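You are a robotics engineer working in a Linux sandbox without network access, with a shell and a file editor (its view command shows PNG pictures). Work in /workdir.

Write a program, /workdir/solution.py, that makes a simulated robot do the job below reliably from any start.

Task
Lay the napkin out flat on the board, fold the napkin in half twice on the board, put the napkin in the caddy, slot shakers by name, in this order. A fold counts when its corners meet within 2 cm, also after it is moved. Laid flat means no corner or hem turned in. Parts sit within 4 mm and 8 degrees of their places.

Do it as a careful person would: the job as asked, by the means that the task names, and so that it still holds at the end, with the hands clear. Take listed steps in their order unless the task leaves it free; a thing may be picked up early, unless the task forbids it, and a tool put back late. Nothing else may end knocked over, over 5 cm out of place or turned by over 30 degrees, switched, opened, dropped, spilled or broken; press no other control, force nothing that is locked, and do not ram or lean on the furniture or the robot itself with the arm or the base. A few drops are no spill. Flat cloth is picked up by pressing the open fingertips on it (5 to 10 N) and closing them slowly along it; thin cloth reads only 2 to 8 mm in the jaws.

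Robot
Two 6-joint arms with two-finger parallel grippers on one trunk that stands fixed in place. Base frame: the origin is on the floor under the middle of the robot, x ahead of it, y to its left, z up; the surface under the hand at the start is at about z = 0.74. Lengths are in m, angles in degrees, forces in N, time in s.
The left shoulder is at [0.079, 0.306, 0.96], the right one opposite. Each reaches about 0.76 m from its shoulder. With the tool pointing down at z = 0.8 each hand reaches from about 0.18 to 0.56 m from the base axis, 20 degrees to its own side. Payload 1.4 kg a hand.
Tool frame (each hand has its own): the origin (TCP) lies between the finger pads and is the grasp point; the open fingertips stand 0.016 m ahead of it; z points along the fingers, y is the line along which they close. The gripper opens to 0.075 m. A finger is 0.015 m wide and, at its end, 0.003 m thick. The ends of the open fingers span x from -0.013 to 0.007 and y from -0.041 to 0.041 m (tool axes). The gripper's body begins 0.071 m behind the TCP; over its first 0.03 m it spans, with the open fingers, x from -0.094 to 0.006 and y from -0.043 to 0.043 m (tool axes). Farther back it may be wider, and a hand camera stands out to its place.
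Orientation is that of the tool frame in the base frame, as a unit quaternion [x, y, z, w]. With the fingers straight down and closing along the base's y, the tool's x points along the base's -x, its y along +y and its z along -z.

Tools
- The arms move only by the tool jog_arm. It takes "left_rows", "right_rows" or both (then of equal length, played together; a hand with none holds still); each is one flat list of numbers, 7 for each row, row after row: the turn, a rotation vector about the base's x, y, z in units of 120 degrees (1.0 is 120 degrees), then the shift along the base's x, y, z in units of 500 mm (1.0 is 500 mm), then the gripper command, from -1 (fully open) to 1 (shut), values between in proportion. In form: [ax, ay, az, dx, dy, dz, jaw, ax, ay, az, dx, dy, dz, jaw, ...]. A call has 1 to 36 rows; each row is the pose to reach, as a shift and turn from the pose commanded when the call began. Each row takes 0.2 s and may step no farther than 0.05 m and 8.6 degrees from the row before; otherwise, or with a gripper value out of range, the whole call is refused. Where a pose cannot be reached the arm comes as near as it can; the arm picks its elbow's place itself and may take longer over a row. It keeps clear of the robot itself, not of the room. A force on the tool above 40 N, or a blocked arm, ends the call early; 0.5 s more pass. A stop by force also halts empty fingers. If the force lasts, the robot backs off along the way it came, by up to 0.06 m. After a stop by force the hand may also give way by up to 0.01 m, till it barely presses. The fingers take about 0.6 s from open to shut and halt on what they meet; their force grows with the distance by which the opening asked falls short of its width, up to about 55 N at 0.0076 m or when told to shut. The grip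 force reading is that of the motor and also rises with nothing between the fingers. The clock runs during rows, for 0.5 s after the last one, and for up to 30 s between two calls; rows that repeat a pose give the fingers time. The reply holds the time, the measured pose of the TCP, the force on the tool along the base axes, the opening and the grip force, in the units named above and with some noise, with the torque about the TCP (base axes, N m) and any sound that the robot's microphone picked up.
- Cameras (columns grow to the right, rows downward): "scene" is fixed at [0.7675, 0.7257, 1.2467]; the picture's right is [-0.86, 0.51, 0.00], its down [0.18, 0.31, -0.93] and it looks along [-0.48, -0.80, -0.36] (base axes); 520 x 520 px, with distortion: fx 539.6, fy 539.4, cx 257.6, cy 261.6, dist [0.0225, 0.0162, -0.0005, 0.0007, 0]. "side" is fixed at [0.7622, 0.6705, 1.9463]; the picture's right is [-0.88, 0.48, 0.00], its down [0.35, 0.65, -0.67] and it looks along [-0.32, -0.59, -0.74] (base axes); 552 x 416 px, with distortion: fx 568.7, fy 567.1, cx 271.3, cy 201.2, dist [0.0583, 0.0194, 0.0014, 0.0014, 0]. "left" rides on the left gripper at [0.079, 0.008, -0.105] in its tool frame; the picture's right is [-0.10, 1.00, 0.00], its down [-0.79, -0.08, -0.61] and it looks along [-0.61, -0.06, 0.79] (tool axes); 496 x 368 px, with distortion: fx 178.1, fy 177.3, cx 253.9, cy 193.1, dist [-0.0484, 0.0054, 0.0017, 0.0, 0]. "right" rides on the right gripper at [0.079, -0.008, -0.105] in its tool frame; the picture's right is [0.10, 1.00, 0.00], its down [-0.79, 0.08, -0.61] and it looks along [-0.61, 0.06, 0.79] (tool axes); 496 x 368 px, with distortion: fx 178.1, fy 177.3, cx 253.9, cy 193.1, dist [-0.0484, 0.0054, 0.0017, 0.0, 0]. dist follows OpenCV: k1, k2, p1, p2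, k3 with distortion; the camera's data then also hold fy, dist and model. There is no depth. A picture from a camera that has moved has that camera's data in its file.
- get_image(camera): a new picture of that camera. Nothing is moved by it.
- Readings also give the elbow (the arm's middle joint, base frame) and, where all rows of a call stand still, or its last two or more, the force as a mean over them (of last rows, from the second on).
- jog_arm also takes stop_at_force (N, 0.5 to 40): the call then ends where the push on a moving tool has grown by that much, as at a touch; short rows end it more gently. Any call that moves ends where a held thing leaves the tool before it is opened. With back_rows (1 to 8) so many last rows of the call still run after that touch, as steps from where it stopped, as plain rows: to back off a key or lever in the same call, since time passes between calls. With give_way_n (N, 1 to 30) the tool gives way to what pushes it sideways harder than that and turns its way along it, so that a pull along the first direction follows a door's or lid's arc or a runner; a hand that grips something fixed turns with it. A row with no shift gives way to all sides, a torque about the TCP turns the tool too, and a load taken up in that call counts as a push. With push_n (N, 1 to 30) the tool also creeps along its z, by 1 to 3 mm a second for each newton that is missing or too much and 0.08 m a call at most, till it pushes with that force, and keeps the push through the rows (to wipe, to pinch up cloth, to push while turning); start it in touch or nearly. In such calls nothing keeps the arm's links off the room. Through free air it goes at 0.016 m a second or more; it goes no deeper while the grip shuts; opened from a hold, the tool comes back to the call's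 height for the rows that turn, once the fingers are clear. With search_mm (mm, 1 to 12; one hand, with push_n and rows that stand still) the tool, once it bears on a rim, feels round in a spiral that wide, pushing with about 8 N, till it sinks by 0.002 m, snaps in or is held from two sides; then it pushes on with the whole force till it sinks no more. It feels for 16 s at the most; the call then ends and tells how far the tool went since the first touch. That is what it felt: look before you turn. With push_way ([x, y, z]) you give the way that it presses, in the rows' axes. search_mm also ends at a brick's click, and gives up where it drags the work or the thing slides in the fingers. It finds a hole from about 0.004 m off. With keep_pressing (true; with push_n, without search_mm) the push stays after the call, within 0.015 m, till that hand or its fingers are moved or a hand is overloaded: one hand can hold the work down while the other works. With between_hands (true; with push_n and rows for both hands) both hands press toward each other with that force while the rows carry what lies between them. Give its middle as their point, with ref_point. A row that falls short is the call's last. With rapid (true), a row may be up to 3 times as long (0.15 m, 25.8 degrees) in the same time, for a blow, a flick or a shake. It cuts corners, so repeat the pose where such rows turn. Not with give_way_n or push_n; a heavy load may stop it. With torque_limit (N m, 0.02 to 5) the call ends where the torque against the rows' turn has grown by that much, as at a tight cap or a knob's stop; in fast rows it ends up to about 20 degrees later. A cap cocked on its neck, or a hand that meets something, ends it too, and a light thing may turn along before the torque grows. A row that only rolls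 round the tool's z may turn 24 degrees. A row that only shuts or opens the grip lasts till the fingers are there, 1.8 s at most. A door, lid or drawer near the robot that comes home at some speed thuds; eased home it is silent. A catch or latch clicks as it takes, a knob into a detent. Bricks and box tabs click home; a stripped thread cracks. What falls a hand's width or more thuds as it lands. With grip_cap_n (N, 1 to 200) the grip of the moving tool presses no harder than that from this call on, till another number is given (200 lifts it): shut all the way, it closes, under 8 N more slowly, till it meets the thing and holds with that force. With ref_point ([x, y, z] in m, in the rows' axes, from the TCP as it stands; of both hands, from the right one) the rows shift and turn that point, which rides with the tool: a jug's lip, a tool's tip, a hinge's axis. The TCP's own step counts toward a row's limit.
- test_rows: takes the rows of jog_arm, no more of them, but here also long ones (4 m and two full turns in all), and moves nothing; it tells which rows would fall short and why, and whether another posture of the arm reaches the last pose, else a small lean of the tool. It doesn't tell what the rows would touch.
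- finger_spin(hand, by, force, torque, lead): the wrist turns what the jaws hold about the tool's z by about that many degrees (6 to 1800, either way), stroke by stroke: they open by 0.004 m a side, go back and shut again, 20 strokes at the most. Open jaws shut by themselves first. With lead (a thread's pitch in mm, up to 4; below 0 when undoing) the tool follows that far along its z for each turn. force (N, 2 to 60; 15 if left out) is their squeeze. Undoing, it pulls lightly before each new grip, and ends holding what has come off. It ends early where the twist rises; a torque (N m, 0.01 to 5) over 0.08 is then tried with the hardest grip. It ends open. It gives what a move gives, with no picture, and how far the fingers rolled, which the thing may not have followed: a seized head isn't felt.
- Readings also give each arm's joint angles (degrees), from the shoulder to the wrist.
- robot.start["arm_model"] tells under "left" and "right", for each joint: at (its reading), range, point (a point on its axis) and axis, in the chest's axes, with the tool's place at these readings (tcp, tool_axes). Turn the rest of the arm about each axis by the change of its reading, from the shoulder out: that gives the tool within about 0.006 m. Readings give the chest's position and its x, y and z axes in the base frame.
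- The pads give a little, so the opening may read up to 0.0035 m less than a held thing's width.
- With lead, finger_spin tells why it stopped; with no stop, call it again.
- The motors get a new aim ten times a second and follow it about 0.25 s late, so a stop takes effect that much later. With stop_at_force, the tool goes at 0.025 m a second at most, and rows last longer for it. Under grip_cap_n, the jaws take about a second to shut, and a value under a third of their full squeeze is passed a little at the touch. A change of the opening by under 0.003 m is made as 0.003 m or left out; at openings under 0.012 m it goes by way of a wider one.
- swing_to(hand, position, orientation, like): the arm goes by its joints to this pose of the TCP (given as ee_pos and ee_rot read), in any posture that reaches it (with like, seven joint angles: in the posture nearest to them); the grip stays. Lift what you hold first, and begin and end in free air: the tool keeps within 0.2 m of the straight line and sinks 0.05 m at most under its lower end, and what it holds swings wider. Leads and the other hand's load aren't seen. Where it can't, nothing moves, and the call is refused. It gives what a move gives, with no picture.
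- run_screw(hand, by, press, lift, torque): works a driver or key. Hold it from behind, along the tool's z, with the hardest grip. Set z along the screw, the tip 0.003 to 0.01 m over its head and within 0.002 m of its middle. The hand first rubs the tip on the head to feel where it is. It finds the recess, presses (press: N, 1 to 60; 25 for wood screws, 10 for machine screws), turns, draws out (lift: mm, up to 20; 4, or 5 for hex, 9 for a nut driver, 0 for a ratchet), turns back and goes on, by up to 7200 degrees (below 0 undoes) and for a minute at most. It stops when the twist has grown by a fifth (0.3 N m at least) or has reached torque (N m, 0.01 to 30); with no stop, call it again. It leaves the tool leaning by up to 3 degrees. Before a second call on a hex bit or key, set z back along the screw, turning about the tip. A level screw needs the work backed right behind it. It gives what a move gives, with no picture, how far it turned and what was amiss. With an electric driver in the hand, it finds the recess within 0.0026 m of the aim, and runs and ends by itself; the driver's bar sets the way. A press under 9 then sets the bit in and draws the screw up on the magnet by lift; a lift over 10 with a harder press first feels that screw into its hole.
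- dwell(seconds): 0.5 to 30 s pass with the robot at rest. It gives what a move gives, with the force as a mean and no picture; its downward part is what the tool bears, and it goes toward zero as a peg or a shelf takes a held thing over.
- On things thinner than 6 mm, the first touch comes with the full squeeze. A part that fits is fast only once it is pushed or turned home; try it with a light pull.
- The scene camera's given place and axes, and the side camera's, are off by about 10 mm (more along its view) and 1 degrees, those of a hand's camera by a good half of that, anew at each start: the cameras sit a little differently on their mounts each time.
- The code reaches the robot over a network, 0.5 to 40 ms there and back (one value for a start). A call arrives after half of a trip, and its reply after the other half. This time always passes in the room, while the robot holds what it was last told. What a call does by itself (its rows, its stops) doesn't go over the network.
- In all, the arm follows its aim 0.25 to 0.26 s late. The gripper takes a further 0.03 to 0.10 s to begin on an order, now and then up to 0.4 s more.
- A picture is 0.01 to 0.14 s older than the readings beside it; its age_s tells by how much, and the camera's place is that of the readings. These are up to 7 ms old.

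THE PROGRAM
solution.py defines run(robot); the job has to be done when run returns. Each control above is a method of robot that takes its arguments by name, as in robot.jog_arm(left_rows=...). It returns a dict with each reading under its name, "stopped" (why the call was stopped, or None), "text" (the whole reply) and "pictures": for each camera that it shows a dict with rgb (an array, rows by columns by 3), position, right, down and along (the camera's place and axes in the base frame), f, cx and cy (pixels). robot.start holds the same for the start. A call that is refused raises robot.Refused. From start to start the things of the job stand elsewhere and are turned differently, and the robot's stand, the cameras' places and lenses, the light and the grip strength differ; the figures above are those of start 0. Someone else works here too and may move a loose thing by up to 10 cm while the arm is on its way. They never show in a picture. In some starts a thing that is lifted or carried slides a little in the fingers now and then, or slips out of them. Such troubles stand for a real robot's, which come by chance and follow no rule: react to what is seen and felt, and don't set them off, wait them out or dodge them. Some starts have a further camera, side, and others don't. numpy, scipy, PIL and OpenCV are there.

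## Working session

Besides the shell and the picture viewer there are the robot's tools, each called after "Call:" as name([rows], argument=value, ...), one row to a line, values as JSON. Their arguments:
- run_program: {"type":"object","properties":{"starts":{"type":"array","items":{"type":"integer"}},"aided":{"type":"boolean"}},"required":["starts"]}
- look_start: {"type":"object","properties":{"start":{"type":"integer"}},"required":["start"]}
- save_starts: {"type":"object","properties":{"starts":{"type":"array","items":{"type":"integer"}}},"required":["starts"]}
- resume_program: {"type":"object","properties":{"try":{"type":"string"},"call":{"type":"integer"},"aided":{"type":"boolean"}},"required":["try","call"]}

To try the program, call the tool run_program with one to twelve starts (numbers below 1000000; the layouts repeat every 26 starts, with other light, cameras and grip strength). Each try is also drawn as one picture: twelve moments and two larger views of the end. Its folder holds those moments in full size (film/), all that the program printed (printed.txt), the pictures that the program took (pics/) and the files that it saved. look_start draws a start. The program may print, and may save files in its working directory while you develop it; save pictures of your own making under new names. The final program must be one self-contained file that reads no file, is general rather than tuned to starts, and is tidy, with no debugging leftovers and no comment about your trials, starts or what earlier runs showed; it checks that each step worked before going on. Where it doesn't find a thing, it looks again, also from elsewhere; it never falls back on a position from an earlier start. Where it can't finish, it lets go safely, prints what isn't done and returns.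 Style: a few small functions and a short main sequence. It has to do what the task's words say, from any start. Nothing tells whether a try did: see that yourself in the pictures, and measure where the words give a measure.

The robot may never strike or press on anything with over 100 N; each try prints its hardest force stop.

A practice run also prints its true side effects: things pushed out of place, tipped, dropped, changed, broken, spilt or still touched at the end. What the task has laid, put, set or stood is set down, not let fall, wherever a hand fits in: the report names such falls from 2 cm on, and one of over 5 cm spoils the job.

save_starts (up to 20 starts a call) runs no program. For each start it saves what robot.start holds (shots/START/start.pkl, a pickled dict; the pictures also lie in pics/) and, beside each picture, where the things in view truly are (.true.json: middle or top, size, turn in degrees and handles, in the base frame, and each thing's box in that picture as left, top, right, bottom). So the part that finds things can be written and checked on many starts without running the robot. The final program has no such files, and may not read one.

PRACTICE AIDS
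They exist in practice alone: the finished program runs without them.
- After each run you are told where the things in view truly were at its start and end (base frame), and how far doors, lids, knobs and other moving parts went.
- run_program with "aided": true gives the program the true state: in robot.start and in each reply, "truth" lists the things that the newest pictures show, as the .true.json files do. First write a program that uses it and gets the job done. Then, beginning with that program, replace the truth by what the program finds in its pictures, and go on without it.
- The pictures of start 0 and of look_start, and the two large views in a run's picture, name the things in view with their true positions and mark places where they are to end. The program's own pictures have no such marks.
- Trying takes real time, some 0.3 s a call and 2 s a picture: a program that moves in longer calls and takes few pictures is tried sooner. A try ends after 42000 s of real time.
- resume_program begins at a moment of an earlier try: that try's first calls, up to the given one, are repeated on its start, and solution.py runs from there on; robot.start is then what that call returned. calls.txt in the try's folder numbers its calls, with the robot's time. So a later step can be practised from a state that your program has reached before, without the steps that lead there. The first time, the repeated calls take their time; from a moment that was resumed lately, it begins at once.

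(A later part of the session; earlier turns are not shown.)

```bash
cd /workdir && cat parts/60_cloth.py
```

```text
# ---------------------------------------------------------------- handling the napkin

SOFT_CORNERS = np.array([0, 0.025, 0, 0.02])       # the weave lets two opposite corners tuck under more easily


def pressing(newtons):
    return {"push_n": newtons, "push_way": [0, 0, -1]}


class Pinch:
    """Two places for the open fingertips; `share` is how much of the way between them the first finger goes."""

    def __init__(self, first, second, facing, share=0.5):
        self.first = first
        self.middle, self.across = (first + second) / 2, unit((second - first) * [1, 1, 0])
        self.bite, self.slope = np.linalg.norm(second - first), np.arcsin(unit(second - first)[2])
        self.heading = facing + wrap(heading_of(self.across) + 90 - facing, 180)
        self.drift = (share - 0.5) * self.across

    def pose(self, rig, hand):
        """The most upright pose for this pinch that the arm reaches."""
        slide = 0.00025 * direction(self.heading)           # how far pressed fingers slide for each degree of tilt
        poses = [leaned(tool_pose(self.middle - tilt * slide, self.heading, tilt), self.slope * np.cross(self.across, UP))
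                 for tilt in range(0, 48, 3)]
        return next((T for T in poses if rig.reaches(hand, T) and rig.reaches(hand, shifted(T, 0.04 * UP))),
                    rig.eased(hand, poses[0]))

    def rows(self, openings):
        """Rows in which the jaws go through these openings while the fingers keep to their shares."""
        return [(np.r_[self.drift * (openings[0] - opening), 0, 0, 0], opening) for opening in openings[1:]]


def hem_pinch(hem, outward, depth, facing, slope=0.004):
    """One finger holds the cloth down; the other, on the bare board, pushes all layers of the hem up to it."""
    return Pinch(hem - depth * outward + slope * UP, hem + 0.012 * outward, facing, share=0)


def level(rig, hands):
    """Presses the open fingertips down and rocks each hand toward its finger that bears nothing yet."""
    rig.grip({hand: rig.openings[hand] for hand in hands}, rows=10, **pressing(9))
    axes = {hand: rig.read_pose(hand)[:3, 0] for hand in hands}
    for _ in range(7):
        torques = {hand: axis @ rig.reading[hand + "_torque"] for hand, axis in axes.items()}
        rocked(rig, axes)
        if max(map(abs, torques.values())) < 0.05:
            break
        rocks = {hand: np.clip(0.11 * torques[hand], -0.022, 0.022) * axis for hand, axis in axes.items()}
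        rig.jog({hand: [(np.r_[0, 0, 0, rock], rig.openings[hand])] * 2 for hand, rock in rocks.items()}, **pressing(9))


def pick_up(rig, pinches, height=0.024):
    """Presses the fingertips on the cloth and closes them; returns whether every hand holds some."""
    board = board_top(rig)
    poses = {hand: pinch.pose(rig, hand) for hand, pinch in pinches.items()}
    rig.openings.update({hand: pinch.bite for hand, pinch in pinches.items()})
    if rig.travel({hand: shifted(T, 0.05 * UP) for hand, T in poses.items()}):
        return False
    views = [rig.look(hand) for hand in pinches]
    above = {hand: shifted(board_top(rig) @ np.linalg.inv(board) @ T, 0.013 * UP) for hand, T in poses.items()}
    if rig.go(above, 0.1):
        return False
    rig.settle(above)
    level(rig, pinches)
    steps = np.r_[np.linspace(1, 0, int(max(pinch.bite for pinch in pinches.values()) / 0.0042) + 1), 0, 0, 0]
    if rig.jog({hand: pinch.rows(pinch.bite * steps) for hand, pinch in pinches.items()}, **pressing(7)):
        rig.grip(dict.fromkeys(pinches, 0.0), rows=3)
    rig.jog({hand: [(np.r_[0.01 * k * UP, 0, 0, 0], 0.0) for k in (1, 2)] for hand in pinches})
    rig.rise(pinches, BOARD_Z + height, 0.05)
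    rig.busy |= set(pinches)
    return holds_cloth(rig, pinches)


def holds_cloth(rig, hands):
    return all(0.0006 < rig.gap(hand) < 0.01 for hand in hands)


def let_go(rig, pinches, height=CLEAR_Z):
    """Brings what the hands still hold down to the board, opens the jaws the way they closed and lifts them away."""
    high = [hand for hand in pinches if holds_cloth(rig, [hand]) and rig.tip(hand)[2] > BOARD_Z + 0.045]
    if high:
        rig.go({hand: shifted(rig.tool(hand), onto_board(rig, rig.tip(hand), 0.03) + 0.012 * UP - rig.tip(hand)) for hand in high}, 0.1)
    shut = {hand: pinch for hand, pinch in pinches.items() if rig.openings[hand] == 0}
    if shut:
        rig.jog({hand: pinch.rows(np.r_[0, np.linspace(0.013, pinch.bite, 5), pinch.bite]) for hand, pinch in shut.items()})
    rig.rise(pinches, height, 0.1)
    rig.busy -= set(pinches)


def onto_board(rig, point, margin):
    """The nearest point of the board's top that keeps this margin to its edges."""
    board, play = board_top(rig), BOARD_SIZE[:2] / 2 - margin
    return apply(board, [*np.clip(apply(np.linalg.inv(board), at_height(point, BOARD_Z))[:2], -play, play), 0])


def all_on_board(rig, points, margin):
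    return all(np.linalg.norm(onto_board(rig, point, margin) - point) < 1e-4 for point in points)


def place_on_board(rig, size, wished):
    """The frame of the place nearest to `wished` where a cloth of this size lies well on the board."""
    return pose(onto_board(rig, wished, np.divide(size, 2) + 0.016), board_top(rig)[:3, :3])


def stroke(rig, start, end):
    """Presses the shut fingertips on the cloth and slides it over the board."""
    hand = min(HANDS, key=lambda hand: max(rig.distance(hand, start), rig.distance(hand, end)))
    far = max(start, end, key=lambda point: rig.distance(hand, point))
    heading = 0 if rig.distance(hand, far) < 0.58 else rig.bearing(hand, far) - 90 * side_of(hand)
    above = {hand: shifted(rig.eased(hand, tool_pose(far + 0.015 * UP, heading)), start - far)}
    rig.openings[hand] = 0.0
    if not rig.travel(above):
        rig.settle(above, 0.002)
        rig.grip({hand: 0.0}, rows=8, **pressing(5))
        for share in (1, 0.7):
            if rig.go({hand: shifted(rig.tool(hand), share * (end - rig.tip(hand)) * [1, 1, 0])}, 0.06, **pressing(3)):
                break
    rig.rise([hand], BOARD_Z + 0.03, 0.08)


def draw_corners_out(rig, napkin):
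    """Draws each corner that needs it to its place on the board, the farthest first; returns the napkin as it then lies."""
    waiting = np.ones(4)
    for _ in range(4):
        place = place_on_board(rig, NAPKIN_SIDE + 0.01, (0.42, 0))
        local = apply(np.linalg.inv(place), napkin.corners) * CORNER_SIGNS
        missing = waiting * np.linalg.norm(np.maximum(NAPKIN_SIDE / 2 - local[:, :2], 0), axis=1)
        k = missing.argmax()
        if missing[k] < 0.009:
            break
        start = onto_board(rig, napkin.corners[k] + 0.016 * napkin.inward(k), 0.008)
        stroke(rig, start, apply(place, CORNER_SIGNS[k] * (NAPKIN_SIDE / 2 - 0.01)))
        napkin, waiting[k] = see_napkin(rig), 0
    return napkin


def unroll_corner(rig, napkin, k):
    """Slides the cloth inward from beside a corner, so that what is tucked under there rolls out."""
    hems = [unit(napkin.corners[(k + step) % 4] - napkin.corners[k]) for step in (1, -1)]
    way = unit((napkin.shortfalls()[[k, k - 1]] + 0.015) @ hems)
    start = napkin.corners[k] + 0.035 * (hems[0] + hems[1]) + 0.02 * way
    stroke(rig, start, start + 0.09 * way)


def lay_flat(rig):
    """Spreads the napkin by its corners till it lies flat; returns it as it lies."""
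    napkin, unrolled = see_napkin(rig), np.zeros(4)
    for attempt in range(10):
        napkin = draw_corners_out(rig, napkin)
        if napkin.is_flat() and all_on_board(rig, napkin.corners, 0.006):
            return napkin
        if napkin.area > 0.8 or attempt > 1:
            k = np.argmax(napkin.flaws() + SOFT_CORNERS - 0.012 * unrolled)
            unroll_corner(rig, napkin, k)
            napkin, unrolled[k] = see_napkin(rig), unrolled[k] + 1
    raise Unfinished("the napkin does not lie flat")


# ---------------------------------------------------------------- folding

HEM_X = 0.255                                      # a hem nearer to the robot than this is hard to pinch


def push_away(rig, napkin):
    """Slides the flat napkin till both hands have room at its near hem; returns it as it lies."""
    for _ in range(3):
        short = HEM_X - napkin.corners[1:3, 0].min()
        if short < 0.01:
            break
        start = onto_board(rig, napkin.side_middle(3) - 0.07 * AHEAD, short + 0.03)
        stroke(rig, start, start + (short + 0.01) * AHEAD)
        napkin = see_napkin(rig)
    return napkin


def hem_frame(corners):
    """The frame of a near hem, from its left and right corner."""
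    left, right = corners["left"], corners["right"]
    return pose((left + right) / 2, turn(np.radians(heading_of(left - right) - 90) * UP))


def pleat(corner, inward, facing, inset=0.012, bite=0.045):
    """Both fingers, on the bare board beside a corner, push its two hems together."""
    middle, across = corner + inset * inward, np.cross(inward, UP)
    return Pinch(middle - bite / 2 * across, middle + bite / 2 * across, facing)


def corner_pinch(hand, corner, hem):
    """The weave gives differently at the near corners: the left is pushed in along its diagonal, the right pleated."""
    side = side_of(hand)
    inward = hem[:3, :3] @ direction(-45 * side)
    kind = PAR[hand + "_pinch"]
    if kind[0] == "push":
        return hem_pinch(corner, -inward, kind[1], 45 * side, 0)
    return pleat(corner, inward, -45 * side, *kind[1:])


def near_corners(napkin):
    return {hand: napkin.farthest(direction(135 * side_of(hand))) for hand in HANDS}


def page_side(rig):
    """The second fold turns the end that is nearer to the robot's middle: 1 for the right end, -1 for the left."""
    return 1 if board_top(rig)[1, 3] >= 0 else -1


def strip_place(rig):
    """Where the middle of the open side is to lie after the first fold: with one corner in reach of the hand across."""
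    middle, side = board_top(rig)[:3, 3], page_side(rig)
    x = max(middle[0] - BOARD_SIZE[0] / 2 + 0.036, 0.32)
    least = 0.45 - np.sqrt(0.47 ** 2 - (x - 0.05) ** 2)
    return np.array([x, middle[1] + side * np.clip(least - side * middle[1], -0.01, 0.04), BOARD_Z])


def drape(rig, grips):
    """Lets the cloth hang from the hands, lays its lower half on the board and brings the held hem half way back."""
    place = strip_place(rig) + [0.025, 0.008, 0]
    steps = [(-0.09, 0.335), (-0.065, 0.3), (0.005, 0.255), (0.13, 0.14), (0.09, 0.115)]
    paths = {hand: [shifted(rig.tool(hand), [0.04, 0, 0.15])] +
             [shifted(T, place + [x, side_of(hand) * NAPKIN_SIDE / 2, z]) for x, z in steps] for hand, T in grips.items()}
    return not rig.go(paths, 0.1) and holds_cloth(rig, HANDS)


def lay_on_lower_corners(rig, grips):
    """Lowers the held corners onto the ones on the board."""
    for steps in ([(0.06, 0.095), (0.03, 0.07)], [(0.012, 0.035), (0, 0.012)]):
        below = near_corners(napkin_on_board(rig, [rig.look(hand) for hand in HANDS]))
        hem = hem_frame(below)[:3, :3]
        paths = {hand: [pose(below[hand], hem) @ shifted(T, np.add([x, 0, z], PAR[hand])) for x, z in steps]
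                 for hand, T in grips.items()}
        rig.go(paths, 0.06)
    rig.settle({hand: path[-1] for hand, path in paths.items()}); probe("placed")


def fold_by_corners(rig, napkin):
    """Lifts the napkin by its near corners and folds it; returns whether it was picked up."""
    corners = {"left": napkin.corners[1], "right": napkin.corners[2]}
    hem = hem_frame(corners)
    pinches = {hand: corner_pinch(hand, corner, hem) for hand, corner in corners.items()}
    held = pick_up(rig, pinches)
    if held:
        grips = {}
        for hand, pinch in pinches.items():
            inset = (pinch.middle + pinch.drift * pinch.bite - corners[hand]) @ hem[:3, :3] * [1, 1, 0]
            R = hem[:3, :3].T @ rig.tool(hand)[:3, :3]
            grips[hand] = pose(inset - R @ TIP, R)
        if drape(rig, grips):
            lay_on_lower_corners(rig, grips)
    let_go(rig, pinches)
    return held


def draw_into_caddy(rig, napkin):
    """Draws the folded napkin by its closed corner over the rim of the caddy, low, so that it keeps its folds."""
    corner = napkin.farthest(direction(-45))
    path = apply(compartment(rig), PAR["carry"])
    hand = min(HANDS, key=lambda hand: max(rig.distance(hand, corner), rig.distance(hand, path[-1])))
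    pinch = hem_pinch(corner, unit(corner - napkin.middle), 0.035, 45)
    if pick_up(rig, {hand: pinch}):
        rig.go({hand: [tool_pose(at_height(rig.tip(hand), 0.79), pinch.heading)] +
                [tool_pose(point, heading) for point, heading in zip(path, (20, 35, 45))]}, 0.08)
        probe("carried")
    rig.grip({hand: 0.04}, rows=4)
    rig.rise([hand], CLEAR_Z, 0.1)
```

```bash
cd /workdir && cat parts/10_geometry.py parts/30_world.py parts/40_rig.py
```

```text
"""Lay a napkin flat, fold it twice, put it in the caddy and slot the shakers by name."""
import cv2
import numpy as np
from scipy import ndimage
from scipy.optimize import linear_sum_assignment
from scipy.spatial.transform import Rotation

HANDS = ("left", "right")
AHEAD, LEFT, UP = np.eye(3)
TABLE_Z = 0.74
BOARD_SIZE = np.array([0.38, 0.40, 0.022])
CADDY_SIZE = np.array([0.33, 0.26, 0.03])
COMPARTMENT_MIDDLE = np.array([-0.036, 0.0, 0.006])
NAPKIN_SIDE = 0.318
CORNER_SIGNS = np.array([[1, 1, 0], [-1, 1, 0], [-1, -1, 0], [1, -1, 0]])      # anticlockwise from the far left
BOARD_Z = TABLE_Z + BOARD_SIZE[2]
CLEAR_Z = 0.88                                     # fingertips at this height pass over everything
PLATFORM_EDGE = np.array([0.165, 0.0, 0.875])      # the upper front edge of the robot's own platform
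FULL_OPENING = 0.075
TIP = np.array([0.0, 0.0, 0.016])                  # between the fingertips, in tool axes
FINGER_POINT = np.array([0.004, 0.039, 0.016])     # the point of an open finger that its camera sees
CAMERA_PLACE = np.array([0.079, 0.0, -0.105])


class Unfinished(Exception):
    """A step could not be done."""


# ---------------------------------------------------------------- geometry

def unit(v):
    v = np.asarray(v, float)
    return v / (np.linalg.norm(v, axis=-1, keepdims=True) + 1e-12)


def at_height(xy, z):
    return np.array([xy[0], xy[1], z])


def turn(rotvec):
    return cv2.Rodrigues(np.asarray(rotvec, float))[0]


def rotvec_of(R):
    return Rotation.from_matrix(R).as_rotvec()


def direction(degrees):
    return np.array([np.cos(np.radians(degrees)), np.sin(np.radians(degrees)), 0.0])


def heading_of(v):
    return np.degrees(np.arctan2(v[1], v[0]))


def wrap(degrees, period=360):
    return (degrees + period / 2) % period - period / 2


def pose(position, R=None):
    T = np.eye(4)
    T[:3, 3] = position
    if R is not None:
        T[:3, :3] = R
    return T


def apply(T, points):
    return np.asarray(points, float) @ T[:3, :3].T + T[:3, 3]


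def shifted(T, step):
    return pose(T[:3, 3] + step, T[:3, :3])


def nudged(T, twist):
    return pose(T[:3, 3] + twist[:3], turn(twist[3:]) @ T[:3, :3])


def leaned(T, rotvec):
    """The tool turned about its fingertips."""
    R = turn(rotvec) @ T[:3, :3]
    return pose(apply(T, TIP) - R @ TIP, R)


def tool_pose(point, heading, tilt=0.0, held=TIP):
    """The tool with its point `held` at `point`, its fingers leaning by `tilt` toward `heading`."""
    R = turn(np.radians(heading) * UP) @ turn([0, -np.radians(tilt), 0]) @ np.diag([-1.0, 1.0, -1.0])
    return pose(point - R @ held, R)


class Arm:
    """The kinematics of one arm, with the errors by which it differs from its readings."""

    JOINTS = [0, 1, 3, 4, 5, 6]
    # Spread of: joint offsets, sag of three joints, shift and lean of the base, shift and turn of the camera.
    ERROR_SPREAD = np.r_[np.radians([1, 1, 1, 2, 2, 2.5]), [0.02, 0.02, 0.05], [0.006] * 3, [0.008, 0.015],
                         [0.006, 0.006, 0.015], [0.012] * 3]

    def __init__(self, model, chest):
        self.home = np.radians(model["at"])[self.JOINTS]
        self.limits = np.radians(model["range"])[self.JOINTS]
        self.limits[2, 0] = np.radians(33)          # a straighter elbow makes the arm unsteady
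        self.points = np.array(model["point"])[self.JOINTS] + chest
        self.axes = unit(np.array(model["axis"])[self.JOINTS])
        self.tool = pose(np.add(model["tcp"], chest), Rotation.from_matrix(np.transpose(model["tool_axes"])).as_matrix())
        self.base = self.points[0]

    def chain(self, q):
        T, points, axes = np.eye(4), [], []
        for point, axis, angle in zip(self.points, self.axes, q - self.home):
            points.append(apply(T, point))
            axes.append(T[:3, :3] @ axis)
            R = turn(axis * angle)
            T = T @ pose(point - R @ point, R)
        return T @ self.tool, np.array(points), np.array(axes)

    def correction(self, q, errors):
        """The transform from the tool's pose as read to its true pose."""
        read, points, axes = self.chain(q)
        lever = ((points[5] + 0.05 * read[:3, 2] - points[1:4]) * np.cross(axes[1:4], UP)).sum(1)
        true = self.chain(q + errors[:6] + np.r_[0, errors[6:9] * lever, 0, 0])[0]
        R = turn([errors[12], errors[13], 0])
        return pose(self.base - R @ self.base + errors[9:12], R) @ true @ np.linalg.inv(read)

    def solve(self, target, margin=0.03):
        """Joint angles for a pose, and by how far (m) they miss it."""
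        offset = target[:3, 3] - self.base
        q = np.array([np.arctan2(offset[1], offset[0]) * self.axes[0, 2], 0.4, 1.4, 1.0, 1.57, 0.0])
        for _ in range(30):
            T, points, axes = self.chain(q)
            error = np.r_[target[:3, 3] - T[:3, 3], 0.2 * rotvec_of(target[:3, :3] @ T[:3, :3].T)]
            jacobian = np.vstack([np.cross(axes, T[:3, 3] - points).T, 0.2 * axes.T])
            step = np.linalg.solve(jacobian.T @ jacobian + 2e-4 * np.eye(6), jacobian.T @ error)
            moved = np.clip(q + step * min(1, 0.6 / (np.abs(step).max() + 1e-9)), *(self.limits + [margin, -margin]).T)
            if np.abs(moved - q).max() < 1e-3:
                break
            q = moved
        return q, np.linalg.norm(error)


# ---------------------------------------------------------------- calibration

class World:
    """Estimates the arms' errors and the poses of board and caddy together, from the hands' pictures."""

    PARTS = {"left": slice(0, 20), "right": slice(20, 40), "board": slice(40, 43), "caddy": slice(43, 46)}
    BOXES = {"board": (BOARD_SIZE, is_board), "caddy": (CADDY_SIZE, is_caddy)}
    PLAY = np.r_[[0.001] * 3, [0.003] * 3]          # what the joints' play adds to one picture
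    LOST = np.array([0.025, 0.025, 0.06])

    def __init__(self, start):
        self.arms = {hand: Arm(start["arm_model"][hand], start["chest position"]) for hand in HANDS}
        self.state = np.zeros(46)
        self.covariance = np.diag(np.r_[Arm.ERROR_SPREAD, Arm.ERROR_SPREAD, self.LOST, self.LOST] ** 2)

    def reset(self, name, xy):
        part = self.PARTS[name]
        self.state[part] = [xy[0], xy[1], 0]
        self.covariance[part, :] = self.covariance[:, part] = 0
        self.covariance[part, part] = np.diag(self.LOST ** 2)

    def loosen(self):
        """Allows for board and caddy having slid a little."""
        self.covariance[40:, 40:] += np.diag(np.tile([0.003, 0.003, 0.008], 2) ** 2)

    def frame(self, name, state=None):
        """The frame of the board or caddy, at the middle of its underside."""
        x, y, yaw = (self.state if state is None else state)[self.PARTS[name]]
        return pose([x, y, TABLE_Z], turn(yaw * UP))

    def correction(self, hand, q, state=None):
        return self.arms[hand].correction(q, (self.state if state is None else state)[self.PARTS[hand]])

    def mount(self, hand, state=None):
        """The true camera in the frame of the camera as given."""
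        errors = (self.state if state is None else state)[self.PARTS[hand]]
        return pose(errors[14:17], turn(errors[17:20]))

    def update(self, measure, parts, rounds):
        """An iterated Kalman update. `measure(state, round)` gives a residual function of the state and the play."""
        prior = np.r_[self.state, np.zeros(6)]
        information = np.zeros((52, 52))
        information[:46, :46] = np.linalg.inv(self.covariance)
        information[46:, 46:] = np.diag(self.PLAY ** -2.0)
        active = np.r_[tuple(self.PARTS[part] for part in parts) + (slice(46, 52),)]
        state, total = prior.copy(), information
        for scale in rounds:
            residual = measure(state, scale)
            for _ in range(3):
                error = residual(state)
                jacobian = np.zeros((len(error), 52))
                for k in active:
                    jacobian[:, k] = (residual(state + 1e-5 * np.eye(52)[k]) - error) / 1e-5
                weighted = jacobian.T / (1 + (error / scale) ** 2)
                total = information + weighted @ jacobian
                state -= np.linalg.solve(total, weighted @ error + information @ (state - prior))
        self.state, self.covariance = state[:46], np.linalg.inv(total)[:46, :46]
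        return state

    def register(self, hand, view, q, rough=False):
        """Fits a hand's picture to the outlines of board and caddy; returns how many edge points of each were found and in view."""
        given, counts = view.given_pose, {}

        def camera(state):
            return nudged(self.correction(hand, q, state) @ given @ self.mount(hand, state), state[46:])

        def measure(state, scale):
            view.pose, edges = camera(state), {}
            for name, (size, belongs) in self.BOXES.items():
                T = self.frame(name, state)
                points, outward, along = box_outline(size, apply(np.linalg.inv(T), view.place))
                found, uv, normal = find_edges(view, apply(T, points), outward @ T[:3, :3].T, along @ T[:3, :3].T,
                                               belongs, round(6 * scale))
                edges[name] = points[found], uv, normal
                counts[name] = found.sum(), view.colours(apply(T, points))[1].sum()

            def residual(state):
                T = camera(state)
                return np.concatenate([((view.project(apply(self.frame(name, state), points), T) - uv) * normal).sum(1)
                                       for name, (points, uv, normal) in edges.items()])
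            return residual

        view.pose = camera(self.update(measure, (hand, "board", "caddy"), (5, 3, 1.5, 0.5) if rough else (1.5, 0.5)))
        return counts

    def register_fingers(self, hand, view, brightness):
        """Fits the camera's mount to where it sees the open fingertips; returns whether it saw both."""
        points = apply(view.tool_in_camera, [FINGER_POINT * [1, -1, 1], FINGER_POINT])
        seen = [find_fingertip(brightness, uv) for uv in view.project(points, self.mount(hand))]
        if any(tip is None for tip in seen):
            return False
        self.update(lambda *_: lambda state: 2 * (view.project(points, self.mount(hand, state)) - seen).ravel(),
                    (hand,), (100,))
        return True


# ---------------------------------------------------------------- moving and looking

def between(A, B, share):
    step = rotvec_of(B[:3, :3] @ A[:3, :3].T)
    return nudged(A, share * np.r_[B[:3, 3] - A[:3, 3], step])


def other(hand):
    return HANDS[hand == "left"]


def side_of(hand):
    return 1 if hand == "left" else -1


class Rig:
    """The robot, commanded and read in true poses."""

    def __init__(self, robot):
        self.robot, self.reading = robot, robot.start
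        self.world = World(robot.start)
        self.openings = {hand: robot.start[hand + "_finger_gap"] for hand in HANDS}
        self.loads = {}                             # points round what a hand holds, in its tool axes
        self.busy = set()                           # hands that hold cloth
        self.whites = {name: white_of(View(picture)) for name, picture in robot.start["pictures"].items()}

    def joints(self, hand):
        return np.radians(self.reading[hand + "_joint angles"])[Arm.JOINTS]

    def read_pose(self, hand):
        return pose(self.reading[hand + "_ee_pos"], Rotation.from_quat(self.reading[hand + "_ee_rot"]).as_matrix())

    def tool(self, hand):
        return self.world.correction(hand, self.joints(hand)) @ self.read_pose(hand)

    def tip(self, hand):
        return apply(self.tool(hand), TIP)

    def gap(self, hand):
        return self.reading[hand + "_finger_gap"]

    def bearing(self, hand, point):
        return heading_of(np.subtract(point[:2], self.world.arms[hand].base[:2]))

    def distance(self, hand, point):
        return np.linalg.norm(np.subtract(point[:2], self.world.arms[hand].base[:2]))

    def as_read(self, hand, target):
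        """The reading that belongs to a true pose."""
        return np.linalg.inv(self.world.correction(hand, self.world.arms[hand].solve(target)[0])) @ target

    def reaches(self, hand, target):
        return self.world.arms[hand].solve(self.as_read(hand, target), 0.06)[1] < 0.001

    def eased(self, hand, target):
        """The pose, leaned about the fingertips by as little as brings it within reach and clear of the arm's base."""
        tip = apply(target, TIP)
        outward = direction(self.bearing(hand, tip))
        axis, crowding = np.cross(outward, UP), min((0.21 - self.distance(hand, tip)) / 0.05, 1)
        if crowding > 0 and tip[2] < 0.92:
            return leaned(target, -axis * max(np.radians(24) * crowding + np.arcsin(target[:3, 2] @ outward), 0))
        poses = (leaned(target, axis * lean) for lean in np.radians(np.arange(0, 85, 3)))
        return next((T for T in poses if self.reaches(hand, T)), target)

    def allows(self, hand, target):
        """Whether the hand can take this pose without leaning."""
        return self.reaches(hand, target) and np.allclose(self.eased(hand, target), target)

    def jog(self, steps, **options):
        """Plays rows of (shift and turn, opening) for each hand; returns why they ended early, if they did."""
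        rows = {}
        for hand, hand_steps in steps.items():
            rows[hand + "_rows"] = [float(value) for twist, opening in hand_steps for value in
                                    (*np.degrees(twist[3:]) / 120, *twist[:3] / 0.5, 1 - 2 * min(opening / FULL_OPENING, 1))]
            self.openings[hand] = hand_steps[-1][1]
        self.reading = self.robot.jog_arm(**rows, **options)
        return self.reading["stopped"]

    def go(self, paths, speed=0.2, **options):
        """Moves the hands together through their poses; returns why the move was stopped, if it was."""
        paths = {hand: [self.read_pose(hand)] + [self.as_read(hand, self.eased(hand, T))
                                                 for T in np.reshape(path, (-1, 4, 4))] for hand, path in paths.items()}
        poses = {hand: [] for hand in paths}
        for k in range(1, len(next(iter(paths.values())))):
            legs = {hand: path[k - 1:k + 1] for hand, path in paths.items()}
            count = max(max(np.linalg.norm((B - A)[:3, 3]) / (0.2 * speed),
                            np.linalg.norm(rotvec_of(B[:3, :3] @ A[:3, :3].T)) / 0.135) for A, B in legs.values())
            for hand, (A, B) in legs.items():
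                poses[hand] += [between(A, B, share) for share in np.linspace(0, 1, int(count) + 2)[1:]]
        origins = {hand: path[0] for hand, path in paths.items()}
        while next(iter(poses.values())):
            steps = {}
            for hand, A in origins.items():
                part, poses[hand] = poses[hand][:36], poses[hand][36:]
                steps[hand] = [(np.r_[(T - A)[:3, 3], rotvec_of(T[:3, :3] @ A[:3, :3].T)], self.openings[hand])
                               for T in part]
                origins[hand] = part[-1]
            if self.jog(steps, **options):
                return self.reading["stopped"]
            if "out of reach" in self.reading["text"] and any(
                    np.linalg.norm((self.read_pose(hand) - T)[:3, 3]) > 0.02 for hand, T in origins.items()):
                return "out of reach"
        return None

    def have_room(self, targets):
        """Whether the arms, from where they are, get to these poses without meeting the robot or each other."""
        rows = {}
        for hand, T in targets.items():
            A, B = self.read_pose(hand), self.as_read(hand, T)
            rows[hand + "_rows"] = [*np.degrees(rotvec_of(B[:3, :3] @ A[:3, :3].T)) / 120, *(B - A)[:3, 3] / 0.5, 0.0]
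        return "would meet" not in self.robot.test_rows(**rows)["text"]

    def settle(self, targets, tolerance=0.0015, tries=3):
        """Takes out what the joints' friction leaves of a move."""
        for _ in range(tries):
            off = {hand: T for hand, T in targets.items() if np.linalg.norm((self.tool(hand) - T)[:3, 3]) > tolerance}
            if not off or self.go(off):
                break

    def grip(self, openings, rows=1, wait=0, **options):
        """Changes the openings evenly over so many rows, with the hands at rest."""
        steps = {hand: [(np.zeros(6), value) for value in
                        np.r_[[self.openings[hand]] * wait, np.linspace(self.openings[hand], opening, rows + 1)[1:]]]
                 for hand, opening in openings.items()}
        return self.jog(steps, **options)

    def rise(self, hands, height, speed=0.15):
        """Lifts the fingertips of these hands straight up to this height."""
        low = {hand: height - self.tip(hand)[2] for hand in hands if self.tip(hand)[2] < height - 0.005}
        return low and self.go({hand: shifted(self.tool(hand), step * UP) for hand, step in low.items()}, speed)

    def rest_pose(self, hand):
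        heading = 45 * side_of(hand)
        return tool_pose(at_height(self.world.arms[hand].base + 0.3 * direction(heading), 0.97), heading)

    def travel(self, targets, height=CLEAR_Z):
        """Takes hands to their poses above all that stands on the table; a free hand without one makes way."""
        hands, paths = [hand for hand in HANDS if hand not in self.busy], {}
        self.rise(hands, height)
        for hand in hands:
            T = targets.get(hand, self.rest_pose(hand))
            above = self.eased(hand, shifted(T, max(height - apply(T, TIP)[2], 0) * UP))
            paths[hand] = [self.halfway(hand, above), above, T]
        return self.go(paths)

    def halfway(self, hand, target):
        """The pose halfway to the target, with the wrist turned the way that its joints allow."""
        arm = self.world.arms[hand]
        R = arm.chain((self.joints(hand) + arm.solve(target)[0]) / 2)[0][:3, :3]
        return pose((self.tip(hand) + apply(target, TIP)) / 2 - R @ TIP, R)

    def nearer(self, point):
        return min(HANDS, key=lambda hand: self.distance(hand, point))

    def view_of(self, name, picture):
        view = View(picture)
        view.rgb /= self.whites[name]
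        return view

    def picture(self, hand, margin):
        """A picture from a hand's camera, posed as far as the arm's errors are known."""
        view = self.view_of(hand, self.robot.get_image(camera=hand)["pictures"][hand])
        view.given_pose, view.tool_in_camera = view.pose, np.linalg.inv(view.pose) @ self.read_pose(hand)
        view.pose = view.pose @ self.world.mount(hand)
        view.hide_gripper(self.read_pose(hand), self.gap(hand), margin)
        if hand in self.loads:
            view.hide(apply(self.read_pose(hand), self.loads[hand]), 8)
        view.pose = self.world.correction(hand, self.joints(hand)) @ view.pose
        return view

    def look(self, hand, rough=False):
        """A picture from a hand's camera, with its true pose."""
        view = self.picture(hand, 10 if rough else 3)
        view.edge_counts = self.world.register(hand, view, self.joints(hand), rough)
        view.tool = view.pose @ np.linalg.inv(self.world.mount(hand)) @ view.tool_in_camera
        return view

    def viewing_pose(self, hand, point, height, heading):
        """A pose from which the hand's camera sees the point well clear of the fingers."""
        for tilt in range(0, 50, 5):
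            for z in (height, height - 0.03):
                T = tool_pose(at_height(point, z), heading, tilt, held=np.zeros(3))
                ray, camera = T[:3, :3] @ unit([-0.25, 0, 0.97]), apply(T, CAMERA_PLACE)
                T = shifted(T, point - camera - ray * (point[2] - camera[2]) / ray[2])
                T = shifted(T, max(PLATFORM_EDGE[0] + 0.02 - apply(T, CAMERA_PLACE)[0], 0) * AHEAD)
                if self.reaches(hand, T):
                    return T
        return T

    def look_at(self, hand, point, height, heading, rough=False):
        self.travel({hand: self.viewing_pose(hand, point, height, heading)})
        return self.look(hand, rough)


def board_top(rig):
    return shifted(rig.world.frame("board"), BOARD_SIZE[2] * UP)


def compartment(rig):
    return rig.world.frame("caddy") @ pose(COMPARTMENT_MIDDLE)


def place_roughly(rig, views):
    """Finds the board under the napkin and the caddy beside it; returns whether both were found."""
    napkin = find_checks(views)
    board = None if napkin is None else find_rectangle(views, is_board, BOARD_SIZE, napkin, 0.15)
    caddy = None if board is None else find_rectangle(views, is_caddy, CADDY_SIZE, board, 0.55)
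    if caddy is not None:
        rig.world.reset("board", board)
        rig.world.reset("caddy", caddy)
    return caddy is not None


def survey(rig):
    """Finds board and caddy, and calibrates both arms on them."""
    views = [rig.view_of(name, picture) for name, picture in rig.robot.start["pictures"].items()]
    for aim in ((0.42, 0.2), (0.42, -0.2), (0.42, 0.45), (0.42, -0.5), None):
        if place_roughly(rig, views):
            break
        if aim is None:
            raise Unfinished("board and caddy are not to be seen")
        hand = rig.nearer(aim)
        rig.travel({hand: rig.viewing_pose(hand, at_height(aim, BOARD_Z), 1.0, 0)})
        views.append(rig.picture(hand, 10))
    first = rig.nearer(board_top(rig)[:3, 3])
    for hand in (first, other(first)):
        middle = board_top(rig)[:3, 3]
        bearing = rig.bearing(hand, middle)
        rig.travel({hand: rig.viewing_pose(hand, middle, 1.0, 0.7 * bearing)})
        if hand == first:
            place_roughly(rig, [rig.picture(hand, 10)] + views[:1])
        seen = [rig.look(hand, rough=True), rig.look_at(hand, middle, 0.93, bearing / 2 - 35, rough=True)]
        rig.world.register_fingers(hand, seen[0], np.max([view.rgb.max(2) for view in seen], axis=0))
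        rig.look_at(hand, middle, 0.95, bearing / 2 + 35)
```

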